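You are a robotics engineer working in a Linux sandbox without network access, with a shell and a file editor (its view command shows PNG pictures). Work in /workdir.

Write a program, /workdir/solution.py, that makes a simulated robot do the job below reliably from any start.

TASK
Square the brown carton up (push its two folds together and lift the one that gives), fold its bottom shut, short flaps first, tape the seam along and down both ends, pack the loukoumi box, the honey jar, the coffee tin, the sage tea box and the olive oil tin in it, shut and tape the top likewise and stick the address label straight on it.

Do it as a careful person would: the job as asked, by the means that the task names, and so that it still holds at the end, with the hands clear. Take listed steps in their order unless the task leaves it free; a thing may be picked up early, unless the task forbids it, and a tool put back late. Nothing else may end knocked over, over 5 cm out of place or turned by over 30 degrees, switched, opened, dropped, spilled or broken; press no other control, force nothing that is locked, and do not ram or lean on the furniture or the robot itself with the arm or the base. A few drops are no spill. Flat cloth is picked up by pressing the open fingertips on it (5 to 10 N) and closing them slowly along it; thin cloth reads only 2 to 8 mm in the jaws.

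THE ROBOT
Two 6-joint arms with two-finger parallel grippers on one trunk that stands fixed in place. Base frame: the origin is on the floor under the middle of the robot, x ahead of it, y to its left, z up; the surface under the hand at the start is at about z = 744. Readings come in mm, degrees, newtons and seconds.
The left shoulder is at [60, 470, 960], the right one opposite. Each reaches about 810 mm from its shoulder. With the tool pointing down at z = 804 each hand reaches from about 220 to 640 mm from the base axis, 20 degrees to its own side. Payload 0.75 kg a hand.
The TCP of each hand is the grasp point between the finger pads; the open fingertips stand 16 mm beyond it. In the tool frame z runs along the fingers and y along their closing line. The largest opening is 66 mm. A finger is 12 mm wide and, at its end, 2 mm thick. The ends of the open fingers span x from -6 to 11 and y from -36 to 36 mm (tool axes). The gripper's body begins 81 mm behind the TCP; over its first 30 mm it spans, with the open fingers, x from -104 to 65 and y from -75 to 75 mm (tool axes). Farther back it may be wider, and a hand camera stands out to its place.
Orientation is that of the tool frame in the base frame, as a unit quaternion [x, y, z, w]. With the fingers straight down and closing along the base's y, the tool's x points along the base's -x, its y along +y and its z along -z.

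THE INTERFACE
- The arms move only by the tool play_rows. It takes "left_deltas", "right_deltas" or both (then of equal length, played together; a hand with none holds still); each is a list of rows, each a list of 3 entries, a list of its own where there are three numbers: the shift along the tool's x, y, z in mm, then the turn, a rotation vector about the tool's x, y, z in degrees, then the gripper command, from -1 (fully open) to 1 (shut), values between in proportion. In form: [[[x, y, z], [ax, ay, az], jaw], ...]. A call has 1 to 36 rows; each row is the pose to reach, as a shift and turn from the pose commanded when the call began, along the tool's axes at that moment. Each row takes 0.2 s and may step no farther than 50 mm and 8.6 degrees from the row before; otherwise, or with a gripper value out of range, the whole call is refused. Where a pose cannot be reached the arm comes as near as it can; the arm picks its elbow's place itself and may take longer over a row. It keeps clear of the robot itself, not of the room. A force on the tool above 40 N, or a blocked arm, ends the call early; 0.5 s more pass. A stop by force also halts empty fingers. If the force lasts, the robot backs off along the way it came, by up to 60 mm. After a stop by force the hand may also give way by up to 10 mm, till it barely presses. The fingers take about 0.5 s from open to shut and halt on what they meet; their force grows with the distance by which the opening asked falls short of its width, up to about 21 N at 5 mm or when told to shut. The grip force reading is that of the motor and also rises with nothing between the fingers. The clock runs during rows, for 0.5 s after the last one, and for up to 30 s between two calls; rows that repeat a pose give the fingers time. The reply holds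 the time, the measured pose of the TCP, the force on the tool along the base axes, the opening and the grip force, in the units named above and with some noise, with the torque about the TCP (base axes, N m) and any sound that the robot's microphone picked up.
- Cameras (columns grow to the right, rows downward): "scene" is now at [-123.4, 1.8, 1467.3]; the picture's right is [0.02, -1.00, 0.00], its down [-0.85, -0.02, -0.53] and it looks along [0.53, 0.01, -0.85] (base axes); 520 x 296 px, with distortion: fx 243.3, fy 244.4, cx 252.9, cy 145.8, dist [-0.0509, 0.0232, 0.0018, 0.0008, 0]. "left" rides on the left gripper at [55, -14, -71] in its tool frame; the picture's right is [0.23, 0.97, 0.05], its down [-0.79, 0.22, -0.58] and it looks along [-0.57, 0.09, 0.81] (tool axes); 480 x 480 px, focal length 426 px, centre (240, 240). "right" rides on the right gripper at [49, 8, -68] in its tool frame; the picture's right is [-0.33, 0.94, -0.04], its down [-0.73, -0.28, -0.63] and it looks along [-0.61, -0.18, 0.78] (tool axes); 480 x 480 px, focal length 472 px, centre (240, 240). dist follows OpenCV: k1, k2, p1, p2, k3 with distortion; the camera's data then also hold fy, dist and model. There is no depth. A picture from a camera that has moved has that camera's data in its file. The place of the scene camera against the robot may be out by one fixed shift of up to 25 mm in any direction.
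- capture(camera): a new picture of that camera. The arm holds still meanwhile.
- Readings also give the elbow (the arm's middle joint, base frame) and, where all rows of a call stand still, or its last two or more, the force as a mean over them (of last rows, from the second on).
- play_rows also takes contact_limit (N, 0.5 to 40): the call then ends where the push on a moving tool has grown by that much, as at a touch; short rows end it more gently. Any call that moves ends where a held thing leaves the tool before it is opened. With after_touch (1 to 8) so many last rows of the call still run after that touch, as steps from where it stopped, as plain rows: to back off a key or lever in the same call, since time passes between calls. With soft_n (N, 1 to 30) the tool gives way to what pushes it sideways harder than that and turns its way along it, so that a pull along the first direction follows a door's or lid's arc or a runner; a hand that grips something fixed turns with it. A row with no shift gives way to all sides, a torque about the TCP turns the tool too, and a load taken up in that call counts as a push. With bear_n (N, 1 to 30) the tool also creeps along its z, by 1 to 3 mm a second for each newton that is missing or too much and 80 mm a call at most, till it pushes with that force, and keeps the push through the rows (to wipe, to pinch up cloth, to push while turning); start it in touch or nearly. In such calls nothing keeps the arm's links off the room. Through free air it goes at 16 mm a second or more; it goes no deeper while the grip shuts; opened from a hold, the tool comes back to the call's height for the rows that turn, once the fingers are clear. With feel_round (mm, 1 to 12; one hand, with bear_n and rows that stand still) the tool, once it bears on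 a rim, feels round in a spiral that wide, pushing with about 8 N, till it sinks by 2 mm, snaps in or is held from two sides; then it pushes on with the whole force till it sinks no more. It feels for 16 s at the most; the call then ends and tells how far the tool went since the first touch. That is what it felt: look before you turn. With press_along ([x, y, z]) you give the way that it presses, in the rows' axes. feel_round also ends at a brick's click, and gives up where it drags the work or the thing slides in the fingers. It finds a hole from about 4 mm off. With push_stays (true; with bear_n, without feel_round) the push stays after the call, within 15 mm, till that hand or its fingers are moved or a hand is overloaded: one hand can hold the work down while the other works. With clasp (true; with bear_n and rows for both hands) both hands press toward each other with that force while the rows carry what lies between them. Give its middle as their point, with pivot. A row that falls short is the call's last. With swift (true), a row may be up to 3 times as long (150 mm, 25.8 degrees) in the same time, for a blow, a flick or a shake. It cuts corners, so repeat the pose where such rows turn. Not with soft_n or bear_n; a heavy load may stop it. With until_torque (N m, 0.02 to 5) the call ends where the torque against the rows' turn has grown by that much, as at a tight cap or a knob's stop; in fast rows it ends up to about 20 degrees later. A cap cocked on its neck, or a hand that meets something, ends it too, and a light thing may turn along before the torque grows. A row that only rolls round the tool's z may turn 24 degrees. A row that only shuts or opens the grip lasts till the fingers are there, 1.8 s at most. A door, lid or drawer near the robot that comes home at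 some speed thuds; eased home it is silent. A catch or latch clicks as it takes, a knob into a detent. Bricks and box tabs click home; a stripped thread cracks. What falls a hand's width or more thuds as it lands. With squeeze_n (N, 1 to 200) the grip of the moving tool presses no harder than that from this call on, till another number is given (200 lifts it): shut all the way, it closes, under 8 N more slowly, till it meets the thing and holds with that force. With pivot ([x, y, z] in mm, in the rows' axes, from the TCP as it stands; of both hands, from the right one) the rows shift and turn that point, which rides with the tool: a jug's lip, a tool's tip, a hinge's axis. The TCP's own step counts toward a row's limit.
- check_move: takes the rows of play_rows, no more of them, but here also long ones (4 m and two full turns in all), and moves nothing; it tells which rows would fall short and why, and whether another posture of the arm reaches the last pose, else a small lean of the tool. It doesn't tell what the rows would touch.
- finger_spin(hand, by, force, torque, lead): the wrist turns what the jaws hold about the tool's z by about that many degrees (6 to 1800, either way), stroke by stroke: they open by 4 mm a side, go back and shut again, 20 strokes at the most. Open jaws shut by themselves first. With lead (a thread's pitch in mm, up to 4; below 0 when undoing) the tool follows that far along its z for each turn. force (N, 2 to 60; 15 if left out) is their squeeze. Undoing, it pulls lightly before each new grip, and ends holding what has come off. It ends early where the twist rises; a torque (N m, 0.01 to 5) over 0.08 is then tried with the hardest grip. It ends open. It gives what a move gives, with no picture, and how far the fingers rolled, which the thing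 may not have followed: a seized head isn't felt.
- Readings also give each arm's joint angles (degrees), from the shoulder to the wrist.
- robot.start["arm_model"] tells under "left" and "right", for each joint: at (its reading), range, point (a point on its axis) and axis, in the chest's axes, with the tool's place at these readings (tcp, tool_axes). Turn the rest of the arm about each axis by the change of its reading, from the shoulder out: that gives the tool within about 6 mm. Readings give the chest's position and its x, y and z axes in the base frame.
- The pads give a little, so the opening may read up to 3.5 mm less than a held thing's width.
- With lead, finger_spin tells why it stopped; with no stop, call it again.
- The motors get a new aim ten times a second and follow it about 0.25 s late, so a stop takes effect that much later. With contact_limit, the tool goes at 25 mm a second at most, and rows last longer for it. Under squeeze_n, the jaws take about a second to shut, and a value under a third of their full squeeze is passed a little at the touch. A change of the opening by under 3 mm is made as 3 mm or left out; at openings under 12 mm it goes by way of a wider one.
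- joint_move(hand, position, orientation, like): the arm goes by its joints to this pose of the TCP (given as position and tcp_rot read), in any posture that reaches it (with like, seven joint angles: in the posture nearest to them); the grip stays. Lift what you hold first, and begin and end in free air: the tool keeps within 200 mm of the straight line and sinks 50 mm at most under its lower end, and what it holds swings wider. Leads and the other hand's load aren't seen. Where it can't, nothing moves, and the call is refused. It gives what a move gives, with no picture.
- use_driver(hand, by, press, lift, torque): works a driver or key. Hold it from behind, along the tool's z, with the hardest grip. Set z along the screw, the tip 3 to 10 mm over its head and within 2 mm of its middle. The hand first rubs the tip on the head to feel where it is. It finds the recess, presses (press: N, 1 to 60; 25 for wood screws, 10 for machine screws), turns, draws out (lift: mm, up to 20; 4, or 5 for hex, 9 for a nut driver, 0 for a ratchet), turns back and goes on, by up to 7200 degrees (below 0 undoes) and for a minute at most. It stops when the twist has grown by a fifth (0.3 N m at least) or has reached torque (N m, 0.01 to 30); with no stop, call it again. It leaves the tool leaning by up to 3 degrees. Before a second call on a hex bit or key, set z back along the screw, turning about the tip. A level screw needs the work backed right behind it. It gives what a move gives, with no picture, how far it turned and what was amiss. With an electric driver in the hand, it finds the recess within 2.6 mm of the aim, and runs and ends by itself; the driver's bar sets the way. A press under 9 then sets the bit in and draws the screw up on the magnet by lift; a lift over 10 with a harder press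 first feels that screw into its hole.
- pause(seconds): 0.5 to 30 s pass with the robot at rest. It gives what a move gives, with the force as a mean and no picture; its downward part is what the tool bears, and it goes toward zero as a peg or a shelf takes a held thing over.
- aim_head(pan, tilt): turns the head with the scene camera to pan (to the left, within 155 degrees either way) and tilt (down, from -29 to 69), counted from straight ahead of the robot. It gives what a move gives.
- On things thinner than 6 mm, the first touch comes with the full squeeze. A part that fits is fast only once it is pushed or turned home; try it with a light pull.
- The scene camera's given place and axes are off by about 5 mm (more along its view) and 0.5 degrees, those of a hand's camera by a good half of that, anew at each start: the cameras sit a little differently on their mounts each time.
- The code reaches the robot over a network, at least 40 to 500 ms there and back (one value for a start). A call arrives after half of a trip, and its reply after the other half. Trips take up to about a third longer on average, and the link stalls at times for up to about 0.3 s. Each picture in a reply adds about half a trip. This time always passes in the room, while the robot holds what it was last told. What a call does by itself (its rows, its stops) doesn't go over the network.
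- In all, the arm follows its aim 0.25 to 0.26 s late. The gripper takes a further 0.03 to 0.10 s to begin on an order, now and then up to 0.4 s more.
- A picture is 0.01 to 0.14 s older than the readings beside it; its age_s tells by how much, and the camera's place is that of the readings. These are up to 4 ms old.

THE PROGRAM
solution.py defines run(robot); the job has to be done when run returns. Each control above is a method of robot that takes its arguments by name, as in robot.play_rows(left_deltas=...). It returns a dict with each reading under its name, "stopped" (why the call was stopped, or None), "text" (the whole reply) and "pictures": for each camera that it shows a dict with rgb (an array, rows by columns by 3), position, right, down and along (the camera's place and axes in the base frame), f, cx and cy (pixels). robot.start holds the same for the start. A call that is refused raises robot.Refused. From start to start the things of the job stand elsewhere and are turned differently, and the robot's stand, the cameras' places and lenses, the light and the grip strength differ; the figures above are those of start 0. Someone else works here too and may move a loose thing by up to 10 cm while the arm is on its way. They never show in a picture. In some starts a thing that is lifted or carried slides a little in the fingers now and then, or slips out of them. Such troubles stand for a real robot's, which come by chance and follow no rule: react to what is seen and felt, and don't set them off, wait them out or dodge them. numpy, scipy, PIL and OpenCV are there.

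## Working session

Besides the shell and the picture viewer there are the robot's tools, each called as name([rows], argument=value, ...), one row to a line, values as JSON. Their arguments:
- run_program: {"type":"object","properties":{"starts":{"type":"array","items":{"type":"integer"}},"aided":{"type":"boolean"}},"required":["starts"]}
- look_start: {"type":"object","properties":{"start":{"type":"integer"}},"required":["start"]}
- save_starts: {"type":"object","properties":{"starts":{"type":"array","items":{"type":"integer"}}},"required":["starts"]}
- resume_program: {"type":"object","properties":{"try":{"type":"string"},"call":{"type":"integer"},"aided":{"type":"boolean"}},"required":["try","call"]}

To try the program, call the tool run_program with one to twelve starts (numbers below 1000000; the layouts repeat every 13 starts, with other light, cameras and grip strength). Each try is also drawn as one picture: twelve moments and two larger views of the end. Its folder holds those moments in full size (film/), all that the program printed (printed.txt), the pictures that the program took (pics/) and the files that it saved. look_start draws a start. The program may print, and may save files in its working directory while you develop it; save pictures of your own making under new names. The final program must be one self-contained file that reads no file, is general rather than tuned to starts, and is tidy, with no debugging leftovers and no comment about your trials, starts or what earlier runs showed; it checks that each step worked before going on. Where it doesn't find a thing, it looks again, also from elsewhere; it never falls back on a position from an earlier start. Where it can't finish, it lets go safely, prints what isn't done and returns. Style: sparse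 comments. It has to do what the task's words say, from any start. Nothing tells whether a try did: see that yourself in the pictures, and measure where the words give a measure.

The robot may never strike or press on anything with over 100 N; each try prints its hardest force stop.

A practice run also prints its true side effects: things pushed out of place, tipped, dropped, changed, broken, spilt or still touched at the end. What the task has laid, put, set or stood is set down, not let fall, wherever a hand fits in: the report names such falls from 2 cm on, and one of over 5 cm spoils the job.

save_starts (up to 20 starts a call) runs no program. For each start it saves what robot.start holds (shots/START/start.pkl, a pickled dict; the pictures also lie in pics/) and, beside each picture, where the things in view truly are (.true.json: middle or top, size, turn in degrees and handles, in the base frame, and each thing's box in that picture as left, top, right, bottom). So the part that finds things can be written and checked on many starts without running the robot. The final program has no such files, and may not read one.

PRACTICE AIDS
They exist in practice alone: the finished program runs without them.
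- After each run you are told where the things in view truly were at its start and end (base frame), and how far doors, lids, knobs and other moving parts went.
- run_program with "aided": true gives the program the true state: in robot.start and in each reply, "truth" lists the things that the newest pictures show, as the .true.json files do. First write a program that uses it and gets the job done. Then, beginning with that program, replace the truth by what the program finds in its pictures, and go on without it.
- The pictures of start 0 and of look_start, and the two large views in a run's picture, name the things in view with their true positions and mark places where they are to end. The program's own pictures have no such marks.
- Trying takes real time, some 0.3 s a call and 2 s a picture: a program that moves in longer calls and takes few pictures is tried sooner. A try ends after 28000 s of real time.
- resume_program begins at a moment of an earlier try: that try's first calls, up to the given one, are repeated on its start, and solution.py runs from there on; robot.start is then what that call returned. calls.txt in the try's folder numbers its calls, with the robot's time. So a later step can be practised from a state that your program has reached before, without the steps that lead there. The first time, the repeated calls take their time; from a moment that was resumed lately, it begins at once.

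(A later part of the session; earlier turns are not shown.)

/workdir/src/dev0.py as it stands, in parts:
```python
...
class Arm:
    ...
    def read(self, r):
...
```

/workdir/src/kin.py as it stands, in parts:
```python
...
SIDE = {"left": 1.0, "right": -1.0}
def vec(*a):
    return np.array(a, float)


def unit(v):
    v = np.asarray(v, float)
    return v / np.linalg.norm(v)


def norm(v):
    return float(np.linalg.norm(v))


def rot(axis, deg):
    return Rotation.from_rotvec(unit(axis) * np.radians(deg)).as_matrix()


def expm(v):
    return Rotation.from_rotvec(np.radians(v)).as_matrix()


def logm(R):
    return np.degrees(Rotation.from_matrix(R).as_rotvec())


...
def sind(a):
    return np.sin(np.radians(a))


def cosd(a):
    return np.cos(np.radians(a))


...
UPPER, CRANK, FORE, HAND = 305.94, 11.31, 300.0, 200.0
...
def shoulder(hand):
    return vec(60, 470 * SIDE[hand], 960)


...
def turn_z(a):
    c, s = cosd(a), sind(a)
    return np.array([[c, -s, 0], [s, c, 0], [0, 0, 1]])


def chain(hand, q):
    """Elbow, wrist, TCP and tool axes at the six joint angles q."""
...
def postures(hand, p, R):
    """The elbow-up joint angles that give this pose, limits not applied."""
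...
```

run_program(starts=[0,1])

```text
start 0: the program ran to its end; ended at 124 s after 141 calls; force stops 0; side effects: none; picture: runs/006_start0/film.png
truly, at the start (base frame, mm): loukoumi box middle [358.0, 102.0, 761.0], turned 27.0 degrees; brown carton inside top [418.0, -147.0, 828.0], turned -81.0 degrees; honey jar middle [561.0, 271.0, 775.0], turned -93.0 degrees; coffee tin middle [426.0, 236.0, 782.0], turned 5.0 degrees; sage tea box middle [335.0, 230.0, 779.0], turned -167.0 degrees; olive oil tin middle [671.0, 144.0, 782.0], turned -80.0 degrees; address label middle [486.0, 102.0, 819.0], turned -76.0 degrees; brown carton left bottom flap middle [370.0, -115.0, 753.0], turned to 0.0 degrees (shut 90.0, open 0.0); brown carton front bottom flap middle [372.0, -155.0, 746.0], turned to 0.0 degrees (shut 90.0, open 0.0); label feeder middle [511.0, 108.0, 782.0], turned -76.0 degrees; brown carton left wall middle [456.0, -101.0, 753.0], turned to 2.0 degrees (shut 90.0, open 0.0); brown carton back bottom flap middle [398.0, -313.0, 756.0], turned to 0.0 degrees (shut 90.0, open 0.0); brown carton left top flap middle [542.0, -87.0, 753.0], turned to 0.0 degrees (shut 90.0, open 0.0); brown carton back wall middle [488.0, -298.0, 756.0], turned to 178.0 degrees (shut 90.0, open 0.0); brown carton front top flap middle [552.0, -126.0, 746.0], turned to 0.0 degrees (shut 90.0, open 0.0); brown carton back top flap middle [578.0, -284.0, 756.0], turned to 0.0 degrees (shut 90.0, open 0.0)
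truly, at the end (base frame, mm): brown carton middle [462.0, -140.0, 746.0], turned -81.0 degrees; loukoumi box middle [358.0, 102.0, 761.0], turned 27.0 degrees; brown carton inside top [418.0, -147.0, 828.0], turned -81.0 degrees; honey jar middle [561.0, 271.0, 775.0], turned -93.0 degrees; coffee tin middle [426.0, 236.0, 782.0], turned 5.0 degrees; sage tea box middle [335.0, 230.0, 779.0], turned -167.0 degrees; olive oil tin middle [671.0, 144.0, 782.0], turned -80.0 degrees; address label middle [486.0, 102.0, 819.0], turned -76.0 degrees; wind shield middle [386.0, 796.0, 790.0], turned 2.0 degrees; notched rail middle [431.0, 742.0, 776.0], turned 3.0 degrees; slotted rack middle [387.0, 761.0, 754.0], turned 2.0 degrees; notched rail middle [434.0, 683.0, 746.0], turned 3.0 degrees
truly, parts that move: brown carton left bottom flap turns from 90 (shut) to 0 (open) degrees: 0 at the start, 0 to 0 on the way, 0 at the end; brown carton front bottom flap turns from 90 (shut) to 0 (open) degrees: 0 at the start, 0 to 0 on the way, 0 at the end; brown carton left wall turns from 90 (shut) to 0 (open) degrees: 2 at the start, 2 to 2 on the way, 2 at the end; brown carton back bottom flap turns from 90 (shut) to 0 (open) degrees: 0 at the start, 0 to 0 on the way, 0 at the end; brown carton left top flap turns from 90 (shut) to 0 (open) degrees: 0 at the start, 0 to 0 on the way, 0 at the end; brown carton back wall turns from 90 (shut) to 0 (open) degrees: 178 at the start, 178 to 178 on the way, 178 at the end; brown carton front top flap turns from 90 (shut) to 0 (open) degrees: 0 at the start, 0 to 0 on the way, 0 at the end; brown carton back top flap turns from 90 (shut) to 0 (open) degrees: 0 at the start, 0 to 0 on the way, 0 at the end

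start 1: the program ran to its end; ended at 151 s after 141 calls; force stops 0; side effects: none; picture: runs/006_start1/film.png
truly, at the start (base frame, mm): brown carton middle [457.0, -129.0, 734.0], turned -91.0 degrees; loukoumi box middle [330.0, 147.0, 750.0], turned -108.0 degrees; brown carton inside top [412.0, -129.0, 816.0], turned -91.0 degrees; honey jar middle [419.0, 130.0, 764.0], turned -179.0 degrees; coffee tin middle [550.0, 115.0, 766.0], turned -69.0 degrees; sage tea box middle [400.0, 317.0, 768.0], turned -157.0 degrees; olive oil tin middle [270.0, 275.0, 766.0], turned 2.0 degrees; address label middle [519.0, 220.0, 808.0], turned -86.0 degrees; brown carton left bottom flap middle [370.0, -88.0, 741.0], turned to 0.0 degrees (shut 90.0, open 0.0); brown carton front bottom flap middle [365.0, -128.0, 734.0], turned to 0.0 degrees (shut 90.0, open 0.0); label feeder middle [545.0, 222.0, 770.0], turned -86.0 degrees; brown carton left wall middle [458.0, -89.0, 741.0], turned to 2.0 degrees (shut 90.0, open 0.0); brown carton back bottom flap middle [363.0, -288.0, 744.0], turned to 0.0 degrees (shut 90.0, open 0.0); brown carton back wall middle [454.0, -289.0, 744.0], turned to 178.0 degrees (shut 90.0, open 0.0); brown carton left top flap middle [545.0, -91.0, 741.0], turned to 0.0 degrees (shut 90.0, open 0.0); brown carton front top flap middle [548.0, -131.0, 734.0], turned to 0.0 degrees (shut 90.0, open 0.0)
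truly, at the end (base frame, mm): brown carton middle [457.0, -129.0, 734.0], turned -91.0 degrees; loukoumi box middle [330.0, 147.0, 750.0], turned -108.0 degrees; brown carton inside top [412.0, -129.0, 816.0], turned -91.0 degrees; honey jar middle [419.0, 130.0, 764.0], turned -179.0 degrees; coffee tin middle [550.0, 115.0, 766.0], turned -69.0 degrees; sage tea box middle [400.0, 317.0, 768.0], turned -157.0 degrees; olive oil tin middle [270.0, 275.0, 766.0], turned 2.0 degrees; address label middle [519.0, 220.0, 808.0], turned -86.0 degrees; notched rail middle [350.0, 729.0, 767.0], turned -42.0 degrees; notched rail middle [375.0, 757.0, 767.0], turned -42.0 degrees; wind shield middle [401.0, 785.0, 782.0], turned -42.0 degrees; slotted rack middle [375.0, 757.0, 743.0], turned -42.0 degrees; red tape gun middle [481.0, -536.0, 761.0], turned -33.0 degrees; brown carton right bottom flap middle [366.0, -328.0, 737.0], turned to -0.0 degrees (shut 90.0, open 0.0)
truly, parts that move: brown carton left bottom flap turns from 90 (shut) to 0 (open) degrees: 0 at the start, 0 to 0 on the way, 0 at the end; brown carton front bottom flap turns from 90 (shut) to 0 (open) degrees: 0 at the start, 0 to 0 on the way, 0 at the end; brown carton left wall turns from 90 (shut) to 0 (open) degrees: 2 at the start, 2 to 2 on the way, 2 at the end; brown carton back bottom flap turns from 90 (shut) to 0 (open) degrees: 0 at the start, 0 to 0 on the way, 0 at the end; brown carton back wall turns from 90 (shut) to 0 (open) degrees: 178 at the start, 178 to 178 on the way, 178 at the end; brown carton left top flap turns from 90 (shut) to 0 (open) degrees: 0 at the start, 0 to 0 on the way, 0 at the end; brown carton front top flap turns from 90 (shut) to 0 (open) degrees: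 0 at the start, 0 to 0 on the way, 0 at the end; brown carton back top flap turns from 90 (shut) to 0 (open) degrees: 0 at the start, 0 to 0 on the way, 0 at the end
```

```bash
cd /workdir; grep 'dq\|refused' runs/006_start0/log.txt | head -24 | cut -c1-200
```

```text
   dq [-0.1 -0.   0.1 -0.4  0.   0.2]
   dq [ 0.2  0.9 -0.2 -0.8 -0.3  0.7]
   dq [-0.1  0.2 -0.3 -0.8  0.1 -0.1]
   dq [-0.1  0.1  0.8 -0.2  0.1  0.4]
   dq [-0.1  0.5  0.7  0.1 -0.1  0.3]
   dq [-0.1  1.7  0.6 -0.5 -0.1 -0. ]
   dq [ 0.   1.5  0.8 -0.   0.3 -0.2]
   dq [-0.1  0.3  1.   0.4  0.2 -0. ]
   dq [-0.3  1.3 -0.   0.4 -0.6 -0.5]
   dq [-0.2  0.3  0.9  0.7 -0.3 -0.2]
   dq [-0.2  0.5 -0.4  0.6  0.5 -0.5]
   dq [ 0.   1.9 -0.2  0.5  0.2  0. ]
   dq [-0.   1.8 -0.3  0.4  0.4 -0.5]
   dq [-0.1  0.1 -0.1  0.3 -0.6 -0.5]
   dq [-0.   0.2  0.8  0.7  0.   0.1]
   dq [-0.2  1.4 -0.3  0.1 -0.2  0.1]
   dq [ 0.3  1.2 -0.  -0.4  0.2  0.4]
   dq [ 0.1  0.8 -0.1 -0.2  0.3 -0.1]
   dq [ 0.1  0.1  0.8 -0.8 -0.1  0.4]
   dq [-0.   0.3  0.9 -0.1  0.2  0.4]
   dq [-0.1  0.4  0.8 -0.4 -0.1 -0.3]
   dq [-0.1  0.4  0.9  0.3  0.4 -0.1]
   dq [ 0.   1.4 -0.2 -0.4  0.2 -0.2]
   dq [ 0.   0.5  0.8 -0.7 -0.1  0.3]
```

```bash
cd /workdir; cat > ba.py <<'E'
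import pickle,sys,json,glob
sys.path.insert(0,'src')
from kin import *
import scipy.sparse as sp
np.set_printoptions(precision=1,suppress=True,linewidth=170)
run=sys.argv[1]
REC=pickle.load(open(run+'/rec.pkl','rb'))
V=[]
for r in REC:
    if r['f']=='capture' and r['kw']['camera']!='scene':
        h=r['kw']['camera'];c=r['r']['pictures'][h];a=r['arms'][h]
        V.append(dict(h=h,c=c,p=a['p'],R=a['R'],q=a['q'],cp=a['cp'],cR=a['cR'],C=Rotation.from_matrix(np.column_stack([c['right'],c['down'],c['along']])).as_matrix()))
sift=cv2.SIFT_create(900,contrastThreshold=0.02)
for h in SIDE:
    m=np.percentile([v['c']['rgb'].max(2) for v in V if v['h']==h],80,axis=0)
    mask=cv2.erode((m>70).astype(np.uint8),np.ones((15,15)))
    for v in V:
        if v['h']==h:
            k,d=sift.detectAndCompute(cv2.cvtColor(v['c']['rgb'],cv2.COLOR_RGB2GRAY),mask)
            v['u']=(np.array([x.pt for x in k])+0.25-240)/v['c']['f']; v['d']=np.sqrt(d/d.sum(1,keepdims=True))
par={}
def find(x):
    while par.setdefault(x,x)!=x: x=par[x]
    return x
for i,a in enumerate(V):
    for j,b in enumerate(V[:i]):
        S=a['d']@b['d'].T; o=np.argpartition(-S,1,axis=1)[:,:2]; r=np.arange(len(S)); d=np.sqrt(np.maximum(2-2*S[r[:,None],o],0))
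        ok=(d[:,0]<0.75*d[:,1])&(S.argmax(0)[o[:,0]]==r)
        if ok.sum()<18: continue
        ia,ib=r[ok],o[ok,0]
        E,m=cv2.findEssentialMat(a['u'][ia],b['u'][ib],np.eye(3),cv2.RANSAC,0.999,1.2/430)
        if m is None or m.sum()<15: continue
        for x,y in zip(ia[m[:,0]>0],ib[m[:,0]>0]): par[find((i,x))]=find((j,y))
T={}
for x in list(par): T.setdefault(find(x),[]).append(x)
T=[t for t in T.values() if len(t)>=3 and len({i for i,_ in t})==len(t)]
P=[];O=[]
for t in T:
    A=np.zeros((3,3));b=np.zeros(3);ds=[]
    for i,k in t:
        d=unit(V[i]['C']@np.r_[V[i]['u'][k],1]);M=np.eye(3)-np.outer(d,d);A+=M;b+=M@V[i]['c']['position'];ds.append(d)
    p=np.linalg.solve(A,b)
    if all(unit(p-V[i]['c']['position'])@d>cosd(8) for (i,k),d in zip(t,ds)) and np.linalg.eigvalsh(A)[0]>0.01:
        O+=[(i,len(P),*V[i]['u'][k]) for i,k in t];P.append(p)
P=np.array(P);O=np.array(O);I=O[:,0].astype(int);J=O[:,1].astype(int);U=O[:,2:]
N=len(V);x=np.zeros((N,6))
C0=np.array([v['C'] for v in V]);p0=np.array([v['p'] for v in V]);c0=np.array([v['c']['position'] for v in V])
def res(x,P):
    E=expm(x[:,3:]);C=E@C0;c=p0+x[:,:3]+np.einsum('nij,nj->ni',E,c0-p0)
    q=np.einsum('ni,nij->nj',P[J]-c[I],C[I]);return (q[:,:2]/q[:,2:]-U)*430/0.5
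pr=np.tile([1/6**2]*3+[1/3**2]*3,N)
for it in range(40):
    r=res(x,P);s=max(2,80*0.8**it);w=1/np.sqrt(1+(r**2).sum(1)/s**2)*2/s
    A=np.stack([(res(x+1e-3*e,P)-r)/1e-3 for e in np.eye(6)],2)*w[:,None,None]
    B=np.stack([(res(x,P+1e-3*e)-r)/1e-3 for e in np.eye(3)],2)*w[:,None,None]
    n=len(I);A=sp.bsr_matrix((A,I,np.arange(n+1)),shape=(2*n,6*N)).tocsr();Hp=np.zeros((len(P),3,3));np.add.at(Hp,J,B.transpose(0,2,1)@B)
    B=sp.bsr_matrix((B,J,np.arange(n+1))).tocsr();Hi=sp.bsr_matrix((np.linalg.inv(Hp+1e-4*np.eye(3)),np.arange(len(P)),np.arange(len(P)+1))).tocsr()
    rw=(r*w[:,None]).ravel();W=A.T@B;S=(A.T@A-W@Hi@W.T).toarray()+np.diag(pr)
    dx=-np.linalg.solve(S,A.T@rw+pr*x.ravel()-W@(Hi@(B.T@rw)));P=P-(Hi@(B.T@rw+W.T@dx)).reshape(-1,3);x=x+dx.reshape(-1,6)
e=np.linalg.norm(res(x,P),axis=1)*0.5;print(len(P),np.median(e))
for i,v in enumerate(V):
    v['x']=x[i];v['n']=int(((I==i)&(e<1.5)).sum());v.pop('d');v['c'].pop('rgb')
pickle.dump((V,S-np.diag(pr),P),open(run+'/ba.pkl','wb'))
if len(sys.argv)>2:
  for v in V:
    if v['n']>40: print(v['h'][0],v['n'],v['q'].round(),'t',v['x'][:3],'r',v['x'][3:],'tool t',v['R'].T@v['x'][:3],'r',v['R'].T@v['x'][3:])
E
python3 ba.py runs/006_start1 & python3 ba.py runs/006_start0 v | awk 'NR%2==1'; wait
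```

```text
1679 0.33214420363430996
l 234 [ -8. -18. 121.  37.  86. -56.] t [ 0.6  5.6 -1.7] r [ 0.6 -3.  -2.4] tool t [ 3.2  4.4 -2.1] r [-1.1 -0.2  3.7]
l 203 [ 10.  14. 112.  61.  72. -40.] t [-0.3  3.3 -3.6] r [ 0.1 -3.5 -1.6] tool t [ 1.5  4.6 -0.6] r [-0.9 -0.5  3.7]
l 251 [ -2.  13.  94.  49.  87. -33.] t [ 1.4  3.8 -3.5] r [ 0.2 -3.4 -1.7] tool t [ 0.4  5.3 -0.9] r [-0.9 -0.6  3.6]
l 223 [36. 11. 90.  4. 63. -7.] t [-0.1 -2.3  2.7] r [-0.4 -1.9 -3.7] tool t [-2.2 -1.9 -2. ] r [ 0.1 -1.5  3.9]
l 240 [ 66.  13.  80. -32.  94.  -5.] t [-3.2 -4.9  2.4] r [-0.1  0.7 -4.2] tool t [-3.  -2.6 -5. ] r [ 0.  -2.1  3.7]
l 178 [ 65.  19. 105. -61.  62. -11.] t [-7.8 -7.3 -0.3] r [ 1.2  1.1 -3.9] tool t [-7.7 -2.1 -7. ] r [-0.5 -2.3  3.6]
l 168 [ 65.  19. 113. -76.  65.  20.] t [-8.3 -7.5 -3.3] r [ 1.8  1.7 -3.4] tool t [-7.1 -5.5 -7.5] r [ 0.5 -2.3  3.4]
l 164 [ 56.  -5. 120. -63.  62. -20.] t [-5.4 -5.4 -0.7] r [ 1.5  0.9 -3.9] tool t [-5.5 -1.5 -5.1] r [-0.9 -2.1  3.6]
l 165 [ 13. -35. 139.  10.  43. -84.] t [-1.7  3.   2.5] r [ 1.7 -2.1 -3.2] tool t [ 2.2 -0.  -3.6] r [-1.2 -0.3  4. ]
l 124 [ 15.   3.  94.   5.  52. -96.] t [0.  1.5 0.7] r [ 1.4 -2.  -3.3] tool t [ 1.4 -0.1 -0.9] r [-1.3 -0.1  3.9]
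l 159 [ 22.  14.  76.   0.  80. -27.] t [ 1.  -0.9 -0.3] r [ 0.  -1.5 -3.8] tool t [-1.2  0.1  0.5] r [-0.5 -1.3  3.9]
l 107 [ 24.   7. 108.  80.  61.   9.] t [ 1.1  3.7 -1.4] r [ 0.5 -3.7 -0.5] tool t [-2.1  1.8 -3. ] r [-0.1 -1.   3.6]
l 186 [ 10.  36.  52.  48. 103.  35.] t [ 3.1  0.9 -3.1] r [-1.2 -3.2 -1.6] tool t [-4.3  1.   0.4] r [ 0.5 -1.   3.6]
l 123 [45. 16. 85. 21. 32. 83.] t [-0.4  0.2  6.4] r [ 0.3 -3.3 -2.2] tool t [ 1.9 -4.2 -4.4] r [1.5 0.2 3.7]
l 114 [ 64.  30.  68. -64.  94. -26.] t [-3.2 -5.2  0.3] r [ 1.6  1.7 -3.3] tool t [-3.3 -0.3 -5.1] r [-0.8 -1.9  3.5]
l 146 [  21.   -3.  154.   16.  -46. -119.] t [-5.1  0.   1.1] r [ 3.  -1.8 -1.6] tool t [-0.8 -0.1 -5.2] r [-1.5 -0.1  3.5]
l 128 [ 11.  13. 110. -78. -46. -90.] t [-8.2 -0.4 -1.7] r [ 1.  -3.  -2.8] tool t [-6.1  4.6 -3.5] r [-2.  -0.3  3.6]
r 69 [ 41.  18.  88.   0.  58. -24.] t [3.8 1.3 0. ] r [-0.4  0.4 -1.9] tool t [-2.6 -2.8  0.9] r [0.2 0.7 1.8]
r 81 [ 34.   7. 100.  23.  62. -22.] t [ 3.4 -0.1  0. ] r [-0.9  0.9 -1.8] tool t [-2.3 -2.5 -0.1] r [0.5 0.7 2. ]
r 99 [ 12. -23. 129.  43.  59.   7.] t [ 3.3 -2.3  0.3] r [-0.6  1.6 -1.5] tool t [-3.7 -1.  -1.1] r [1.1 0.1 2. ]
r 62 [ 27.   6. 120.  67.  41.  -8.] t [ 1.9 -2.3 -1.9] r [-0.6  1.9 -1. ] tool t [-2.4 -2.5 -0.2] r [0.9 0.3 2. ]
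r 130 [ 12.  -6. 131.  66.  49. -41.] t [ 2.7 -0.9 -0.9] r [-0.5  1.9 -1.1] tool t [-2.3 -1.9  0.4] r [0.8 0.6 2. ]
r 71 [-12.  16. 125.  73.  88. -54.] t [0.9 0.3 0.1] r [-0.9  2.8 -0.1] tool t [-0.9  0.2  0.3] r [0.8 0.5 2.7]
r 140 [ 50.  12.  90. -15.  65.  43.] t [ 4.8 -0.9  1.3] r [-0.1 -0.1 -1.8] tool t [-4.7 -1.9  0.4] r [ 0.7 -0.   1.7]
r 125 [ 75.  49.  41. -26.  86.  70.] t [ 3.2  1.2 -0.1] r [ 0.3 -0.4 -1.9] tool t [-3.   0.9  1.5] r [ 0.6 -0.3  1.8]
r 61 [ 55.  45.  46. -45.  99. -19.] t [4.3 2.8 0.1] r [ 0.2 -1.3 -1.3] tool t [-4.1 -3.   0.5] r [0.5 0.4 1.7]
r 138 [ 44. -30. 133. -58.  56. -38.] t [2.6 3.4 2.9] r [ 1.  -0.4 -0.9] tool t [-1.6 -4.9 -0.1] r [0.  0.3 1.4]
r 80 [  36.   15.  113.   -2.   -7. -128.] t [-1.9  3.9 -1.8] r [ 0.6  1.3 -0.7] tool t [-4.  -1.8  1.6] r [-0.5 -0.5  1.4]
r 119 [  32.   -1.  136.   54.  -34. -151.] t [1.4 4.1 1.7] r [ 1.2  0.4 -0.2] tool t [-2.9 -3.6  0.9] r [-0.2 -0.4  1.2]
r 123 [ 40.  13. 124.   4. -22.  77.] t [ 0.9 -0.9 -1. ] r [ 0.8  1.3 -0.5] tool t [-1.1 -1.   0.6] r [0.5 0.3 1.5]
r 61 [ 48.  17. 112. -64. -18. 151.] t [ 0.3  0.4 -2.8] r [-0.   1.9 -0.6] tool t [-0.4 -2.2  1.8] r [0.8 0.2 1.8]
1364 0.3759395761595926
```

```bash
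cd /workdir; cat >> src/kin.py <<'E'


def jacobian(hand, q):
    """TCP shift (mm) and turn (degrees) for one degree of each joint."""
    s = SIDE[hand]
    elbow, wrist, p, R = chain(hand, q)
    across = turn_z(-s * q[0])[:, 1]
    fore = (wrist - elbow) / FORE
    axes = np.array([-s * Z, across, across, -s * fore, rot(fore, -s * q[3]) @ across, -s * R[:, 2]])
    points = np.array([shoulder(hand), shoulder(hand), elbow, wrist, wrist, wrist])
    return np.vstack([np.radians(np.cross(axes, p - points)).T, axes.T])
E
cat > t.py <<'E'
import pickle,sys
sys.path.insert(0,'src')
from kin import *
np.set_printoptions(precision=2,suppress=True,linewidth=170)
def grav(h,q):
    e,w,p,R=chain(h,q);s=shoulder(h);J=jacobian(h,q);ax=J[3:].T;pt=[s,s,e,w,w,w];t=np.zeros(6)
    for m,c,n in[(0.8,s+(e-s)*.7,2),(0.75,e+(w-e)*.6,3),(0.8,w+R[:,2]*80-R[:,0]*12,6)]:
        for j in range(n): t[j]+=ax[j]@np.cross(c-pt[j],-Z*m*9.81)/1000
    return t
for run in sys.argv[1:]:
    V,S,P=pickle.load(open(run+'/ba.pkl','rb'));x=np.concatenate([v['x'] for v in V])
    def cols(v,use):
        J=jacobian(v['h'],v['q']);R=v['R'];g=grav(v['h'],v['q']);c=v['c']['position']
        qc=min(postures(v['h'],v['cp'],v['cR']),key=lambda q:abs(q-v['q']).max())
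        def rig(R,o): return np.block([[R,np.radians(np.cross(R.T,v['p']-o)).T],[0*R,R]])
        e,w,p,_=chain(v['h'],v['q'])
        B=dict(off=(J,2),cam=(rig(R,c),[2,2,2,.3,.3,.3]),base=(rig(np.eye(3),shoulder(v['h']))[:,:4],[3,3,3,.5]),flex=((J*g)[:,1:],1),back=((J*np.tanh(g/0.03))[:,1:],.5),
          fr=(J*np.tanh((qc-v['q'])/.1),.5),gain=(J*v['q']/90,1),s1=(J*sind(v['q']),1),c1=(J*cosd(v['q']),1),s2=(J*sind(2*v['q']),1),c2=(J*cosd(2*v['q']),1),len=(np.vstack([np.array([unit(e-shoulder(v['h'])),unit(w-e)]).T,np.zeros((3,2))]),3))
        return [B[k] for k in use]
    for use in ['off','off cam','off cam base','off cam flex','off cam back','off cam fr','off cam gain','off cam len','off cam s1 c1','off cam s2 c2','off cam flex back','off cam flex s1 c1','off cam flex back base len','off cam flex back base len fr s1 c1 s2 c2']:
        use=use.split();c=cols(V[0],use);sg=np.concatenate([np.ones(m.shape[1])*s for m,s in c]);n=len(sg);A=np.zeros((len(x),2*n))
        for i,v in enumerate(V): k=n*(v['h']=='right');A[6*i:6*i+6,k:k+n]=np.hstack([m for m,_ in cols(v,use)])
        Sr=np.linalg.solve(np.eye(len(x))+S@np.diag(np.tile([.4**2]*3+[.08**2]*3,len(V))),S)
        th=np.linalg.solve(A.T@Sr@A+np.diag(1/np.tile(sg,2)**2),A.T@Sr@x);r=A@th-x
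        print(use,round(r@Sr@r))
        if ' '.join(use) in('off cam flex back',):
            k=0
            for u,(m,_) in zip(use,c): print('    ',u,th[k:k+m.shape[1]],th[n+k:n+k+m.shape[1]]);k+=m.shape[1]
E
python3 t.py runs/006_start0 runs/006_start1
```

```text
['off'] 1473
['off', 'cam'] 278
['off', 'cam', 'base'] 271
['off', 'cam', 'flex'] 234
['off', 'cam', 'back'] 250
['off', 'cam', 'fr'] 263
['off', 'cam', 'gain'] 253
['off', 'cam', 'len'] 276
['off', 'cam', 's1', 'c1'] 237
['off', 'cam', 's2', 'c2'] 230
['off', 'cam', 'flex', 'back'] 233
     off [ 0.56  0.02 -0.19 -0.57 -1.52 -3.48] [-0.17  0.11 -0.1  -0.65 -0.08  2.19]
     cam [-0.86 -1.22 -1.82 -0.06  0.03  0.11] [-2.81 -1.02  1.16  0.   -0.14  0.06]
     flex [ 0.   -0.01  0.23  0.13  0.29] [-0.    0.01 -0.22 -0.13  0.27]
     back [ 0.   -0.01  0.    0.    0.02] [ 0.01 -0.01  0.01  0.01 -0.06]
['off', 'cam', 'flex', 's1', 'c1'] 215
['off', 'cam', 'flex', 'back', 'base', 'len'] 219
['off', 'cam', 'flex', 'back', 'base', 'len', 'fr', 's1', 'c1', 's2', 'c2'] 186
['off'] 1483
['off', 'cam'] 298
['off', 'cam', 'base'] 150
['off', 'cam', 'flex'] 249
['off', 'cam', 'back'] 271
['off', 'cam', 'fr'] 285
['off', 'cam', 'gain'] 256
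['off', 'cam', 'len'] 196
['off', 'cam', 's1', 'c1'] 234
['off', 'cam', 's2', 'c2'] 235
['off', 'cam', 'flex', 'back'] 247
     off [-0.86  0.04  0.17  2.2   0.73  2.47] [-1.17 -0.44  0.82  3.61 -0.15 -2.26]
     cam [-1.56  0.31  0.84  0.2  -0.28 -0.06] [ 3.08  1.57 -5.58 -0.08 -0.17 -0.08]
     flex [ 0.01  0.01 -0.17 -0.29 -0.26] [ 0.01 -0.03 -0.24 -0.1   0.1 ]
     back [ 0.    0.01 -0.03 -0.01 -0.02] [-0.03  0.05  0.02 -0.01 -0.01]
['off', 'cam', 'flex', 's1', 'c1'] 180
['off', 'cam', 'flex', 'back', 'base', 'len'] 124
['off', 'cam', 'flex', 'back', 'base', 'len', 'fr', 's1', 'c1', 's2', 'c2'] 104
```

```bash
cd /workdir; cat > t2.py <<'E'
import pickle,sys
sys.path.insert(0,'src')
from kin import *
np.set_printoptions(precision=2,suppress=True,linewidth=170)
def grav(h,q):
    e,w,p,R=chain(h,q);s=shoulder(h);J=jacobian(h,q);ax=J[3:].T;pt=[s,s,e,w,w,w];t=np.zeros(6)
    for m,c,n in[(0.8,s+(e-s)*.7,2),(0.75,e+(w-e)*.6,3),(0.8,w+R[:,2]*80-R[:,0]*12,6)]:
        for j in range(n): t[j]+=ax[j]@np.cross(c-pt[j],-Z*m*9.81)/1000
    return t
img=np.full((600,1500,3),255,np.uint8)
for ri,run in enumerate(sys.argv[1:]):
  REC=pickle.load(open(run+'/rec.pkl','rb'))
  for h in SIDE:
    D=[];prev=None
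    for r in REC:
        if r['f']=='joint_move' and r['kw']['hand']==h:
            a=r['arms'][h];qc=np.delete(r['kw']['like'],2)
            J=jacobian(h,a['q']);tau=np.degrees(J[:3]).T@a['force']/1000+J[3:].T@a['moment']
            if prev is not None: D.append((a['q']-qc,grav(h,a['q']),qc-prev,tau))
            prev=qc
    D=np.array(D)
    print(run,h)
    for j in range(6):
        d,g,m,t=D[:,:,j].T;ok=abs(m)>3
        A=np.column_stack([g,-np.sign(m),-np.sign(m)*abs(g)])[ok];c=np.linalg.lstsq(A,d[ok])[0]
        B=np.column_stack([d,g,1+0*g]);k=np.linalg.lstsq(B,t)[0]
        print('  ',j,c,np.std(A@c-d[ok]).round(2),' tau=',k,np.std(B@k-t).round(2))
        for x,y,s in zip(g[ok],d[ok],m[ok]): cv2.circle(img,(int(j%3*500+(30 if j in(1,2) else 250)+x*(65 if j<2 else 120 if j==2 else 300)),int(j//3*300+200-y*80)),3,(255,0,0) if s>0 else (0,0,255),-1 if ri else 1)
for k in(200,500):img[k]=0
cv2.imwrite('v/a.png',img)
E
python3 t2.py runs/006_start0 runs/006_start1
```

```text
runs/006_start0 left
   0 [0.   0.08 0.  ] 0.11  tau= [0.57 0.   0.37] 1.01
   1 [0.17 0.31 0.07] 0.12  tau= [ 0.9   0.05 -0.74] 0.87
   2 [0.09 0.44 0.03] 0.13  tau= [ 4.6  -0.97  2.19] 0.9
   3 [ 0.94  0.29 -0.01] 0.22  tau= [-0.05  0.47 -0.15] 0.47
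   4 [ 0.62  0.25 -0.16] 0.17  tau= [ 0.06 -0.63  0.38] 1.66
   5 [ 2.45  0.27 -0.86] 0.26  tau= [-0.02 -0.13 -0.  ] 0.06
runs/006_start0 right
   0 [0.   0.09 0.  ] 0.12  tau= [ 0.27  0.   -0.12] 0.98
   1 [0.17 0.29 0.06] 0.12  tau= [ 0.72  0.05 -0.57] 1.02
   2 [0.08 0.36 0.02] 0.16  tau= [ 4.85 -0.61  0.66] 1.24
   3 [0.72 0.11 0.55] 0.23  tau= [ 0.02  0.53 -0.01] 0.37
   4 [ 0.44  0.23 -0.03] 0.19  tau= [ 0.22 -1.55 -0.09] 1.72
   5 [2.23 0.15 0.61] 0.25  tau= [ 0.02 -0.   -0.01] 0.06
runs/006_start1 left
   0 [0.   0.16 0.  ] 0.15  tau= [0.43 0.   0.19] 1.1
   1 [0.18 0.3  0.08] 0.09  tau= [ 1.33  0.01 -0.89] 0.86
   2 [0.1  0.43 0.02] 0.1  tau= [ 4.41 -1.22  2.98] 0.87
   3 [ 0.58  0.37 -0.16] 0.34  tau= [ 0.04  0.01 -0.07] 0.44
   4 [0.43 0.22 0.05] 0.15  tau= [-0.9   0.26  0.18] 1.55
   5 [ 1.18  0.28 -2.09] 0.23  tau= [ 0.02 -0.1   0.  ] 0.06
runs/006_start1 right
   0 [0.  0.1 0. ] 0.13  tau= [ 0.96  0.   -0.08] 0.9
   1 [0.16 0.35 0.06] 0.13  tau= [ 0.78  0.05 -0.38] 0.91
   2 [0.09 0.32 0.04] 0.13  tau= [ 4.32 -0.78  1.46] 1.06
   3 [0.74 0.21 0.19] 0.38  tau= [0.04 0.4  0.02] 0.35
   4 [ 0.46  0.35 -0.33] 0.15  tau= [-1.36  0.67  0.17] 1.52
   5 [ 0.68  0.37 -1.08] 0.28  tau= [ 0.02 -0.01  0.01] 0.06
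```

View /workdir/v/a.png

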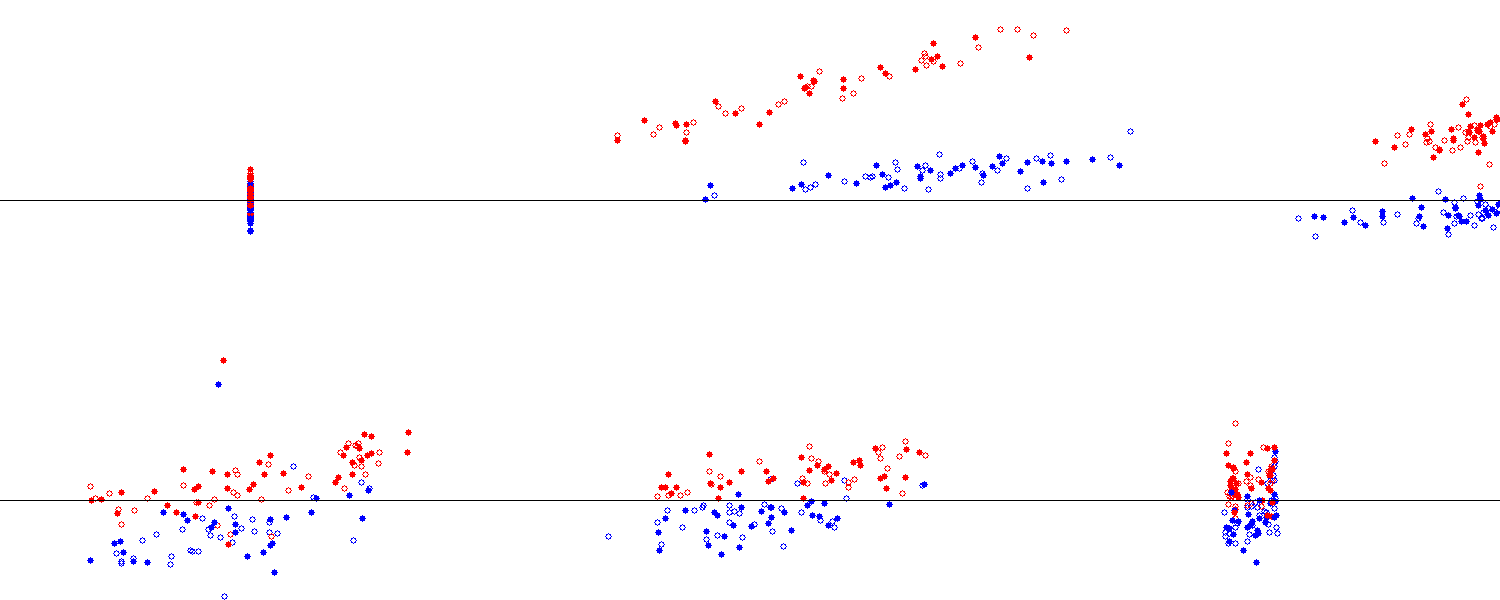

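```bash
cd /workdir; cat >> src/kin.py <<'E'


def torques(hand, q, point, force):
    """Joint torques (N m) of a force that acts on the tool at this point."""
    J = jacobian(hand, q)
    return (np.degrees(J[:3]).T @ force + J[3:].T @ np.cross(point - chain(hand, q)[2], force)) / 1000


def own_weight(hand, q):
    elbow, wrist, _, R = chain(hand, q)
    t = torques(hand, q, wrist + R @ vec(-12, 0, 80), -7.85 * Z)
    t[:3] += torques(hand, q, 0.4 * elbow + 0.6 * wrist, -7.35 * Z)[:3]
    t[:2] += torques(hand, q, 0.3 * shoulder(hand) + 0.7 * elbow, -7.85 * Z)[:2]
    return t
E
cat > src/calib.py <<'E'


# ---------------------------------------------------------------- calibration

# Joint zeros, shoulder shift, bending of three joints, camera shift and camera turn.
SPREAD = vec(1, .5, .6, 2.5, 1.5, 3, 2.5, 2.5, 2, .15, .25, .25, 2, 2, 3, .25, .25, .25)


def joint_error(trim, weight):
    return trim[:6] + np.r_[0, 0, trim[9:12], 0] * weight


class View:
    """A picture and the pose of its camera."""

    def __init__(self, picture, arm=None):
        self.rgb = np.ascontiguousarray(picture["rgb"], np.uint8)
        self.focal = vec(picture["f"], picture.get("fy", picture["f"]))
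        self.centre = vec(picture["cx"], picture["cy"]) - 0.5
        self.dist = picture.get("dist")
        self.p = vec(*picture["position"])
        self.R = Rotation.from_matrix(np.column_stack([picture[k] for k in ("right", "down", "along")])).as_matrix()
        self.free = np.ones(self.rgb.shape[:2], bool)
        self.hand = arm and arm.name
        if arm:
            self.q, self.weight = arm.q.copy(), own_weight(arm.name, arm.q)
            _, _, p, R = chain(arm.name, arm.q)
            self.mount = arm.mount
            gap = np.r_[self.p - self.R @ self.mount[1].T @ self.mount[0] - p, logm(self.R @ self.mount[1].T @ R.T)]
            self.q += joint_step(arm.name, arm.q, gap)
            self.place(arm.trim)

    def place(self, trim):
        _, _, p, R = chain(self.hand, self.q + joint_error(trim, self.weight))
        self.p = p + trim[6:9] + R @ (self.mount[0] + trim[12:15])
        self.R = R @ expm(trim[15:18]) @ self.mount[1]
        return self

    def project(self, points):
        q = (np.atleast_2d(points) - self.p) @ self.R
        u = q[:, :2] / np.maximum(q[:, 2:], 1.0)
        if self.dist is not None:
            k1, k2, p1, p2 = self.dist[:4]
            a, b = np.clip(u, -2, 2).T
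            r = a * a + b * b
            k = 1 + k1 * r + k2 * r * r
            u = np.column_stack([a * k + 2 * p1 * a * b + p2 * (r + 2 * a * a),
                                 b * k + 2 * p2 * a * b + p1 * (r + 2 * b * b)])
        return u * self.focal + self.centre

    def rays(self, pixels):
        u = (np.atleast_2d(pixels) - self.centre) / self.focal
        if self.dist is not None:
            u = cv2.undistortPoints(u[:, None], np.eye(3), np.asarray(self.dist, float))[:, 0]
        return np.column_stack([u, np.ones(len(u))]) @ self.R.T

    def on_level(self, pixels, z):
        d = self.rays(pixels)
        return self.p + d * ((z - self.p[2]) / np.minimum(d[:, 2:], -1e-3))


def joint_step(hand, q, gap):
    scale = vec(1, 1, 1, 2, 2, 2)
    J = jacobian(hand, q) * scale[:, None]
    return np.linalg.solve(J.T @ J + 0.3 * np.eye(6), J.T @ (gap * scale))


def feature_tracks(views):
    sift = cv2.SIFT_create(1200, contrastThreshold=0.015)
    spots, codes = [], []
    for v in views:
        keys, d = sift.detectAndCompute(cv2.cvtColor(v.rgb, cv2.COLOR_RGB2GRAY), v.free.astype(np.uint8))
        d = np.zeros((0, 128), np.float32) if d is None else d
        spots.append(np.array([k.pt for k in keys]).reshape(-1, 2) - 0.25)
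        codes.append(np.sqrt(d / (d.sum(1, keepdims=True) + 1e-6)))
    parent = {}

    def root(x):
        while parent.setdefault(x, x) != x:
            x = parent[x]
        return x

    for i, a in enumerate(views):
        for j, b in enumerate(views[:i]):
            if min(len(codes[i]), len(codes[j])) < 15:
                continue
            alike = codes[i] @ codes[j].T
            rows = np.arange(len(alike))
            best = np.argpartition(-alike, 1, axis=1)[:, :2]
            d = np.sqrt(np.maximum(2 - 2 * alike[rows[:, None], best], 0))
            ok = (d[:, 0] < 0.78 * d[:, 1]) & (alike.argmax(0)[best[:, 0]] == rows)
            if ok.sum() < 15:
                continue
            ia, ib = rows[ok], best[ok, 0]
            _, good = cv2.findEssentialMat((spots[i][ia] - a.centre) / a.focal, (spots[j][ib] - b.centre) / b.focal,
                                           np.eye(3), cv2.RANSAC, 0.999, 0.003)
            if good is not None and good.sum() >= 13:
                for x, y in zip(ia[good[:, 0] > 0], ib[good[:, 0] > 0]):
                    parent[root((i, x))] = root((j, y))
    tracks = {}
    for x in list(parent):
        tracks.setdefault(root(x), []).append((x[0], spots[x[0]][x[1]]))
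    return [t for t in tracks.values() if len({i for i, _ in t}) == len(t)]


def adjust(views, tracks):
    """Bundle adjustment of both arms' trims; also gives their covariance and the points seen."""
    points, seen = [], []
    for track in tracks:
        rays = [(views[i].p, unit(views[i].rays(u)[0])) for i, u in track]
        A = sum(np.eye(3) - np.outer(d, d) for _, d in rays) + 0.004 * np.eye(3)
        x = np.linalg.solve(A, sum(p - d * (d @ p) for p, d in rays) + 0.004 * (rays[0][0] + 700 * rays[0][1]))
        if all(unit(x - p) @ d > cosd(9) and norm(x - p) > 130 for p, d in rays):
            seen += [(i, len(points), *u) for i, u in track]
            points.append(x)
    if len(points) < 100:
        return None
    points, seen = np.array(points), np.array(seen)
    I, J = seen[:, 0].astype(int), seen[:, 1].astype(int)
    focal, centre = np.array([v.focal for v in views])[I], np.array([v.centre for v in views])[I]
    n = len(SPREAD)
    is_right = np.array([v.hand == "right" for v in views])
    trims, prior = np.zeros((2, n)), np.tile(SPREAD ** -2, 2)

    def poses(t):
        placed = [v.place(t[int(r)]) for v, r in zip(views, is_right)]
        return np.array([v.p for v in placed])[I], np.array([v.R for v in placed])[I]

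    def misses(pose, pts):
        q = np.einsum("ni,nij->nj", pts[J] - pose[0], pose[1])
        return q[:, :2] / np.maximum(q[:, 2:], 20) * focal + centre - seen[:, 2:]

    for turn in range(26):
        pose = poses(trims)
        r = misses(pose, points)
        w = (max(1.0, 30 * 0.8 ** turn) ** 2 + (r ** 2).sum(1))[:, None] ** -0.5
        A = np.stack([(misses(poses(trims + 1e-3 * e), points) - r) * w for e in np.eye(n)], 2) * 1e3
        A = np.concatenate([A * ~is_right[I, None, None], A * is_right[I, None, None]], 2)
        B = np.stack([(misses(pose, points + 1e-3 * e) - r) * w for e in np.eye(3)], 2) * 1e3
        r = r * w
        H, W, g = np.zeros((len(points), 3, 3)), np.zeros((len(points), 3, 2 * n)), np.zeros((len(points), 3))
        np.add.at(H, J, B.transpose(0, 2, 1) @ B)
        np.add.at(W, J, B.transpose(0, 2, 1) @ A)
        np.add.at(g, J, np.einsum("nij,ni->nj", B, r))
        H = np.linalg.inv(H + 1e-4 * np.trace(H, axis1=1, axis2=2)[:, None, None] * np.eye(3) + 1e-12 * np.eye(3))
        A, HW = A.reshape(-1, 2 * n), (H @ W).reshape(-1, 2 * n)
        S = A.T @ A - W.reshape(-1, 2 * n).T @ HW + np.diag(prior)
        step = -np.linalg.solve(S, A.T @ r.ravel() + prior * trims.ravel() - HW.T @ g.ravel())
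        points = points - np.einsum("nij,nj->ni", H, g + W @ step)
        trims = trims + step.reshape(2, n)
    worst = np.zeros(len(points))
    np.maximum.at(worst, J, np.linalg.norm(misses(poses(trims), points), axis=1))
    return trims, np.linalg.inv(S), points[worst < 1.5]
E
cat > t.py <<'E'
import pickle,sys,json,time,types
exec(open('src/kin.py').read()+open('src/calib.py').read())
np.set_printoptions(precision=2,suppress=True,linewidth=170)
import os; os.makedirs('cal',exist_ok=True)
for s in(0,1):
    REC=pickle.load(open(f'runs/006_start{s}/rec.pkl','rb'));d=pickle.load(open(f'shots/{s}/start.pkl','rb'))
    T={t['name']:t for t in json.load(open(f'shots/{s}/pics/000_scene.true.json'))['things']}
    V=[];M={}
    for h in SIDE:
        ms=[]
        for r in REC:
            if r['f']=='capture' and r['kw']['camera']==h:
                v=View(r['r']['pictures'][h]);a=r['arms'][h];ms.append(np.r_[a['R'].T@(v.p-a['p']),logm(a['R'].T@v.R)])
        m=np.mean(ms,0);M[h]=(m[:3],expm(m[3:]));v=View(d['pictures'][h]);R0=Rotation.from_quat(d[h+'_tcp_rot']).as_matrix();print(np.std(ms,0),np.r_[R0.T@(v.p-d[h+'_position']),logm(R0.T@v.R)]-m)
    for r in REC:
        if r['f']=='capture' and r['kw']['camera']!='scene':
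            h=r['kw']['camera'];V.append(View(r['r']['pictures'][h],types.SimpleNamespace(name=h,q=r['arms'][h]['q'],mount=M[h],trim=SPREAD*0)))
    for h in SIDE:
        m=np.percentile([v.rgb.max(2) for v in V if v.hand==h],80,axis=0);mask=cv2.erode((m>70).astype(np.uint8),np.ones((15,15)))>0
        for v in V:
            if v.hand==h:v.free=mask
    for sub in(V[::4],V[1::3],V):
        for v in V:v.place(SPREAD*0)
        t=time.time();tr=feature_tracks(sub);tt,C,P=adjust(sub,tr);print(len(sub),len(tr),len(P),round(time.time()-t));print(tt)
        L=T['address label'];z=P[np.linalg.norm(P-L['centre'],axis=1)<45,2];print('  label z',np.median(z),len(z),L['foot_top_z'])
    print(np.sqrt(np.diag(C)).reshape(2,-1))
    pickle.dump(dict(trims=tt,mount=M,table=T['coffee tin']['foot_top_z'][0]),open(f"cal/{s}.pkl",'wb'))
E
python3 t.py
```

```text
[0.2  0.25 0.18 0.07 0.1  0.08] [-0.04 -0.01 -0.13  0.03  0.03  0.  ]
[0.3  0.24 0.26 0.12 0.1  0.11] [ 0.01  0.01  0.11  0.02 -0.1   0.06]
17 1582 1357 7
[[ 0.37  0.15 -0.42 -0.64 -1.58 -3.63 -0.28 -1.18  0.74  0.03  0.11  0.13 -0.35 -2.04 -2.54 -0.08 -0.01  0.06]
 [-0.35 -0.08  0.07 -0.69 -0.03  2.17  0.25  1.16 -0.74 -0.02 -0.23 -0.11 -1.74 -0.58  0.15  0.01 -0.18  0.02]]
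  label z 820.4585173383739 58 [819.0, 820.0]
23 1881 1568 8
[[ 0.56 -0.01 -0.2  -0.57 -1.55 -3.6  -0.32 -0.45  0.24 -0.    0.3   0.18 -1.53 -0.98 -0.83 -0.07 -0.    0.05]
 [-0.24 -0.08  0.16 -0.62 -0.03  2.25  0.32  0.46 -0.23 -0.03 -0.14 -0.09 -2.61 -0.98  0.38 -0.05 -0.12  0.02]]
  label z 820.2291191611424 140 [819.0, 820.0]
68 5383 3958 59
[[ 0.53  0.16 -0.31 -0.59 -1.52 -3.59 -0.4  -0.88  0.82  0.01  0.26  0.14 -0.76 -1.32 -1.95 -0.08  0.    0.05]
 [-0.25 -0.08  0.06 -0.62 -0.08  2.24  0.04  0.72 -0.77  0.01 -0.13 -0.08 -2.6  -1.09  0.59 -0.05 -0.13  0.03]]
  label z 820.3723635531675 307 [819.0, 820.0]
[[0.09 0.02 0.02 0.   0.   0.25 0.9  0.92 0.59 0.   0.01 0.02 0.08 0.24 0.09 0.01 0.   0.25]
 [0.09 0.02 0.02 0.   0.01 0.25 0.96 0.92 0.6  0.   0.02 0.02 0.09 0.21 0.11 0.01 0.01 0.25]]
[0.3  0.5  0.47 0.13 0.11 0.1 ] [ 0.05 -0.13 -0.14  0.07  0.01  0.04]
[0.3  0.33 0.24 0.1  0.09 0.1 ] [-0.43  0.16  0.1   0.14 -0.01  0.04]
17 1265 1028 4
[[-0.84  0.26  0.21  2.18  0.65  2.64 -0.1   1.81 -0.62 -0.04 -0.1  -0.04 -2.24  0.29  2.39  0.29 -0.26 -0.01]
 [-1.1   0.08  0.6   3.62 -0.16 -2.34  0.1  -1.8   0.62 -0.04 -0.11 -0.13  3.25  1.76 -4.02 -0.07 -0.19 -0.03]]
  label z 804.4133773348374 35 [807.0, 808.0]
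23 1716 1374 9
[[-0.83  0.36  0.04  2.17  0.66  2.58 -0.11  1.98  0.09 -0.01 -0.11 -0.1  -2.09  0.16  2.31  0.25 -0.26 -0.01]
 [-1.11  0.04  0.5   3.61 -0.14 -2.34  0.09 -2.   -0.08 -0.01 -0.1  -0.19  3.31  1.42 -4.59 -0.11 -0.17 -0.03]]
  label z 804.4897755800995 55 [807.0, 808.0]
68 4564 3287 69
[[-0.77  0.32  0.13  2.19  0.66  2.6  -0.17  2.54 -0.21 -0.03 -0.07 -0.   -1.9   0.09  2.42  0.24 -0.27 -0.01]
 [-1.07  0.02  0.58  3.64 -0.17 -2.27  0.01 -2.61  0.23 -0.01 -0.11 -0.09  3.12  1.68 -4.52 -0.11 -0.16 -0.03]]
  label z 804.1228531379959 127 [807.0, 808.0]
[[0.1  0.02 0.02 0.   0.01 0.25 1.01 1.04 0.64 0.   0.02 0.02 0.09 0.21 0.1  0.01 0.01 0.25]
 [0.1  0.02 0.02 0.   0.01 0.25 1.09 1.05 0.66 0.01 0.02 0.02 0.11 0.25 0.12 0.01 0.01 0.25]]
```

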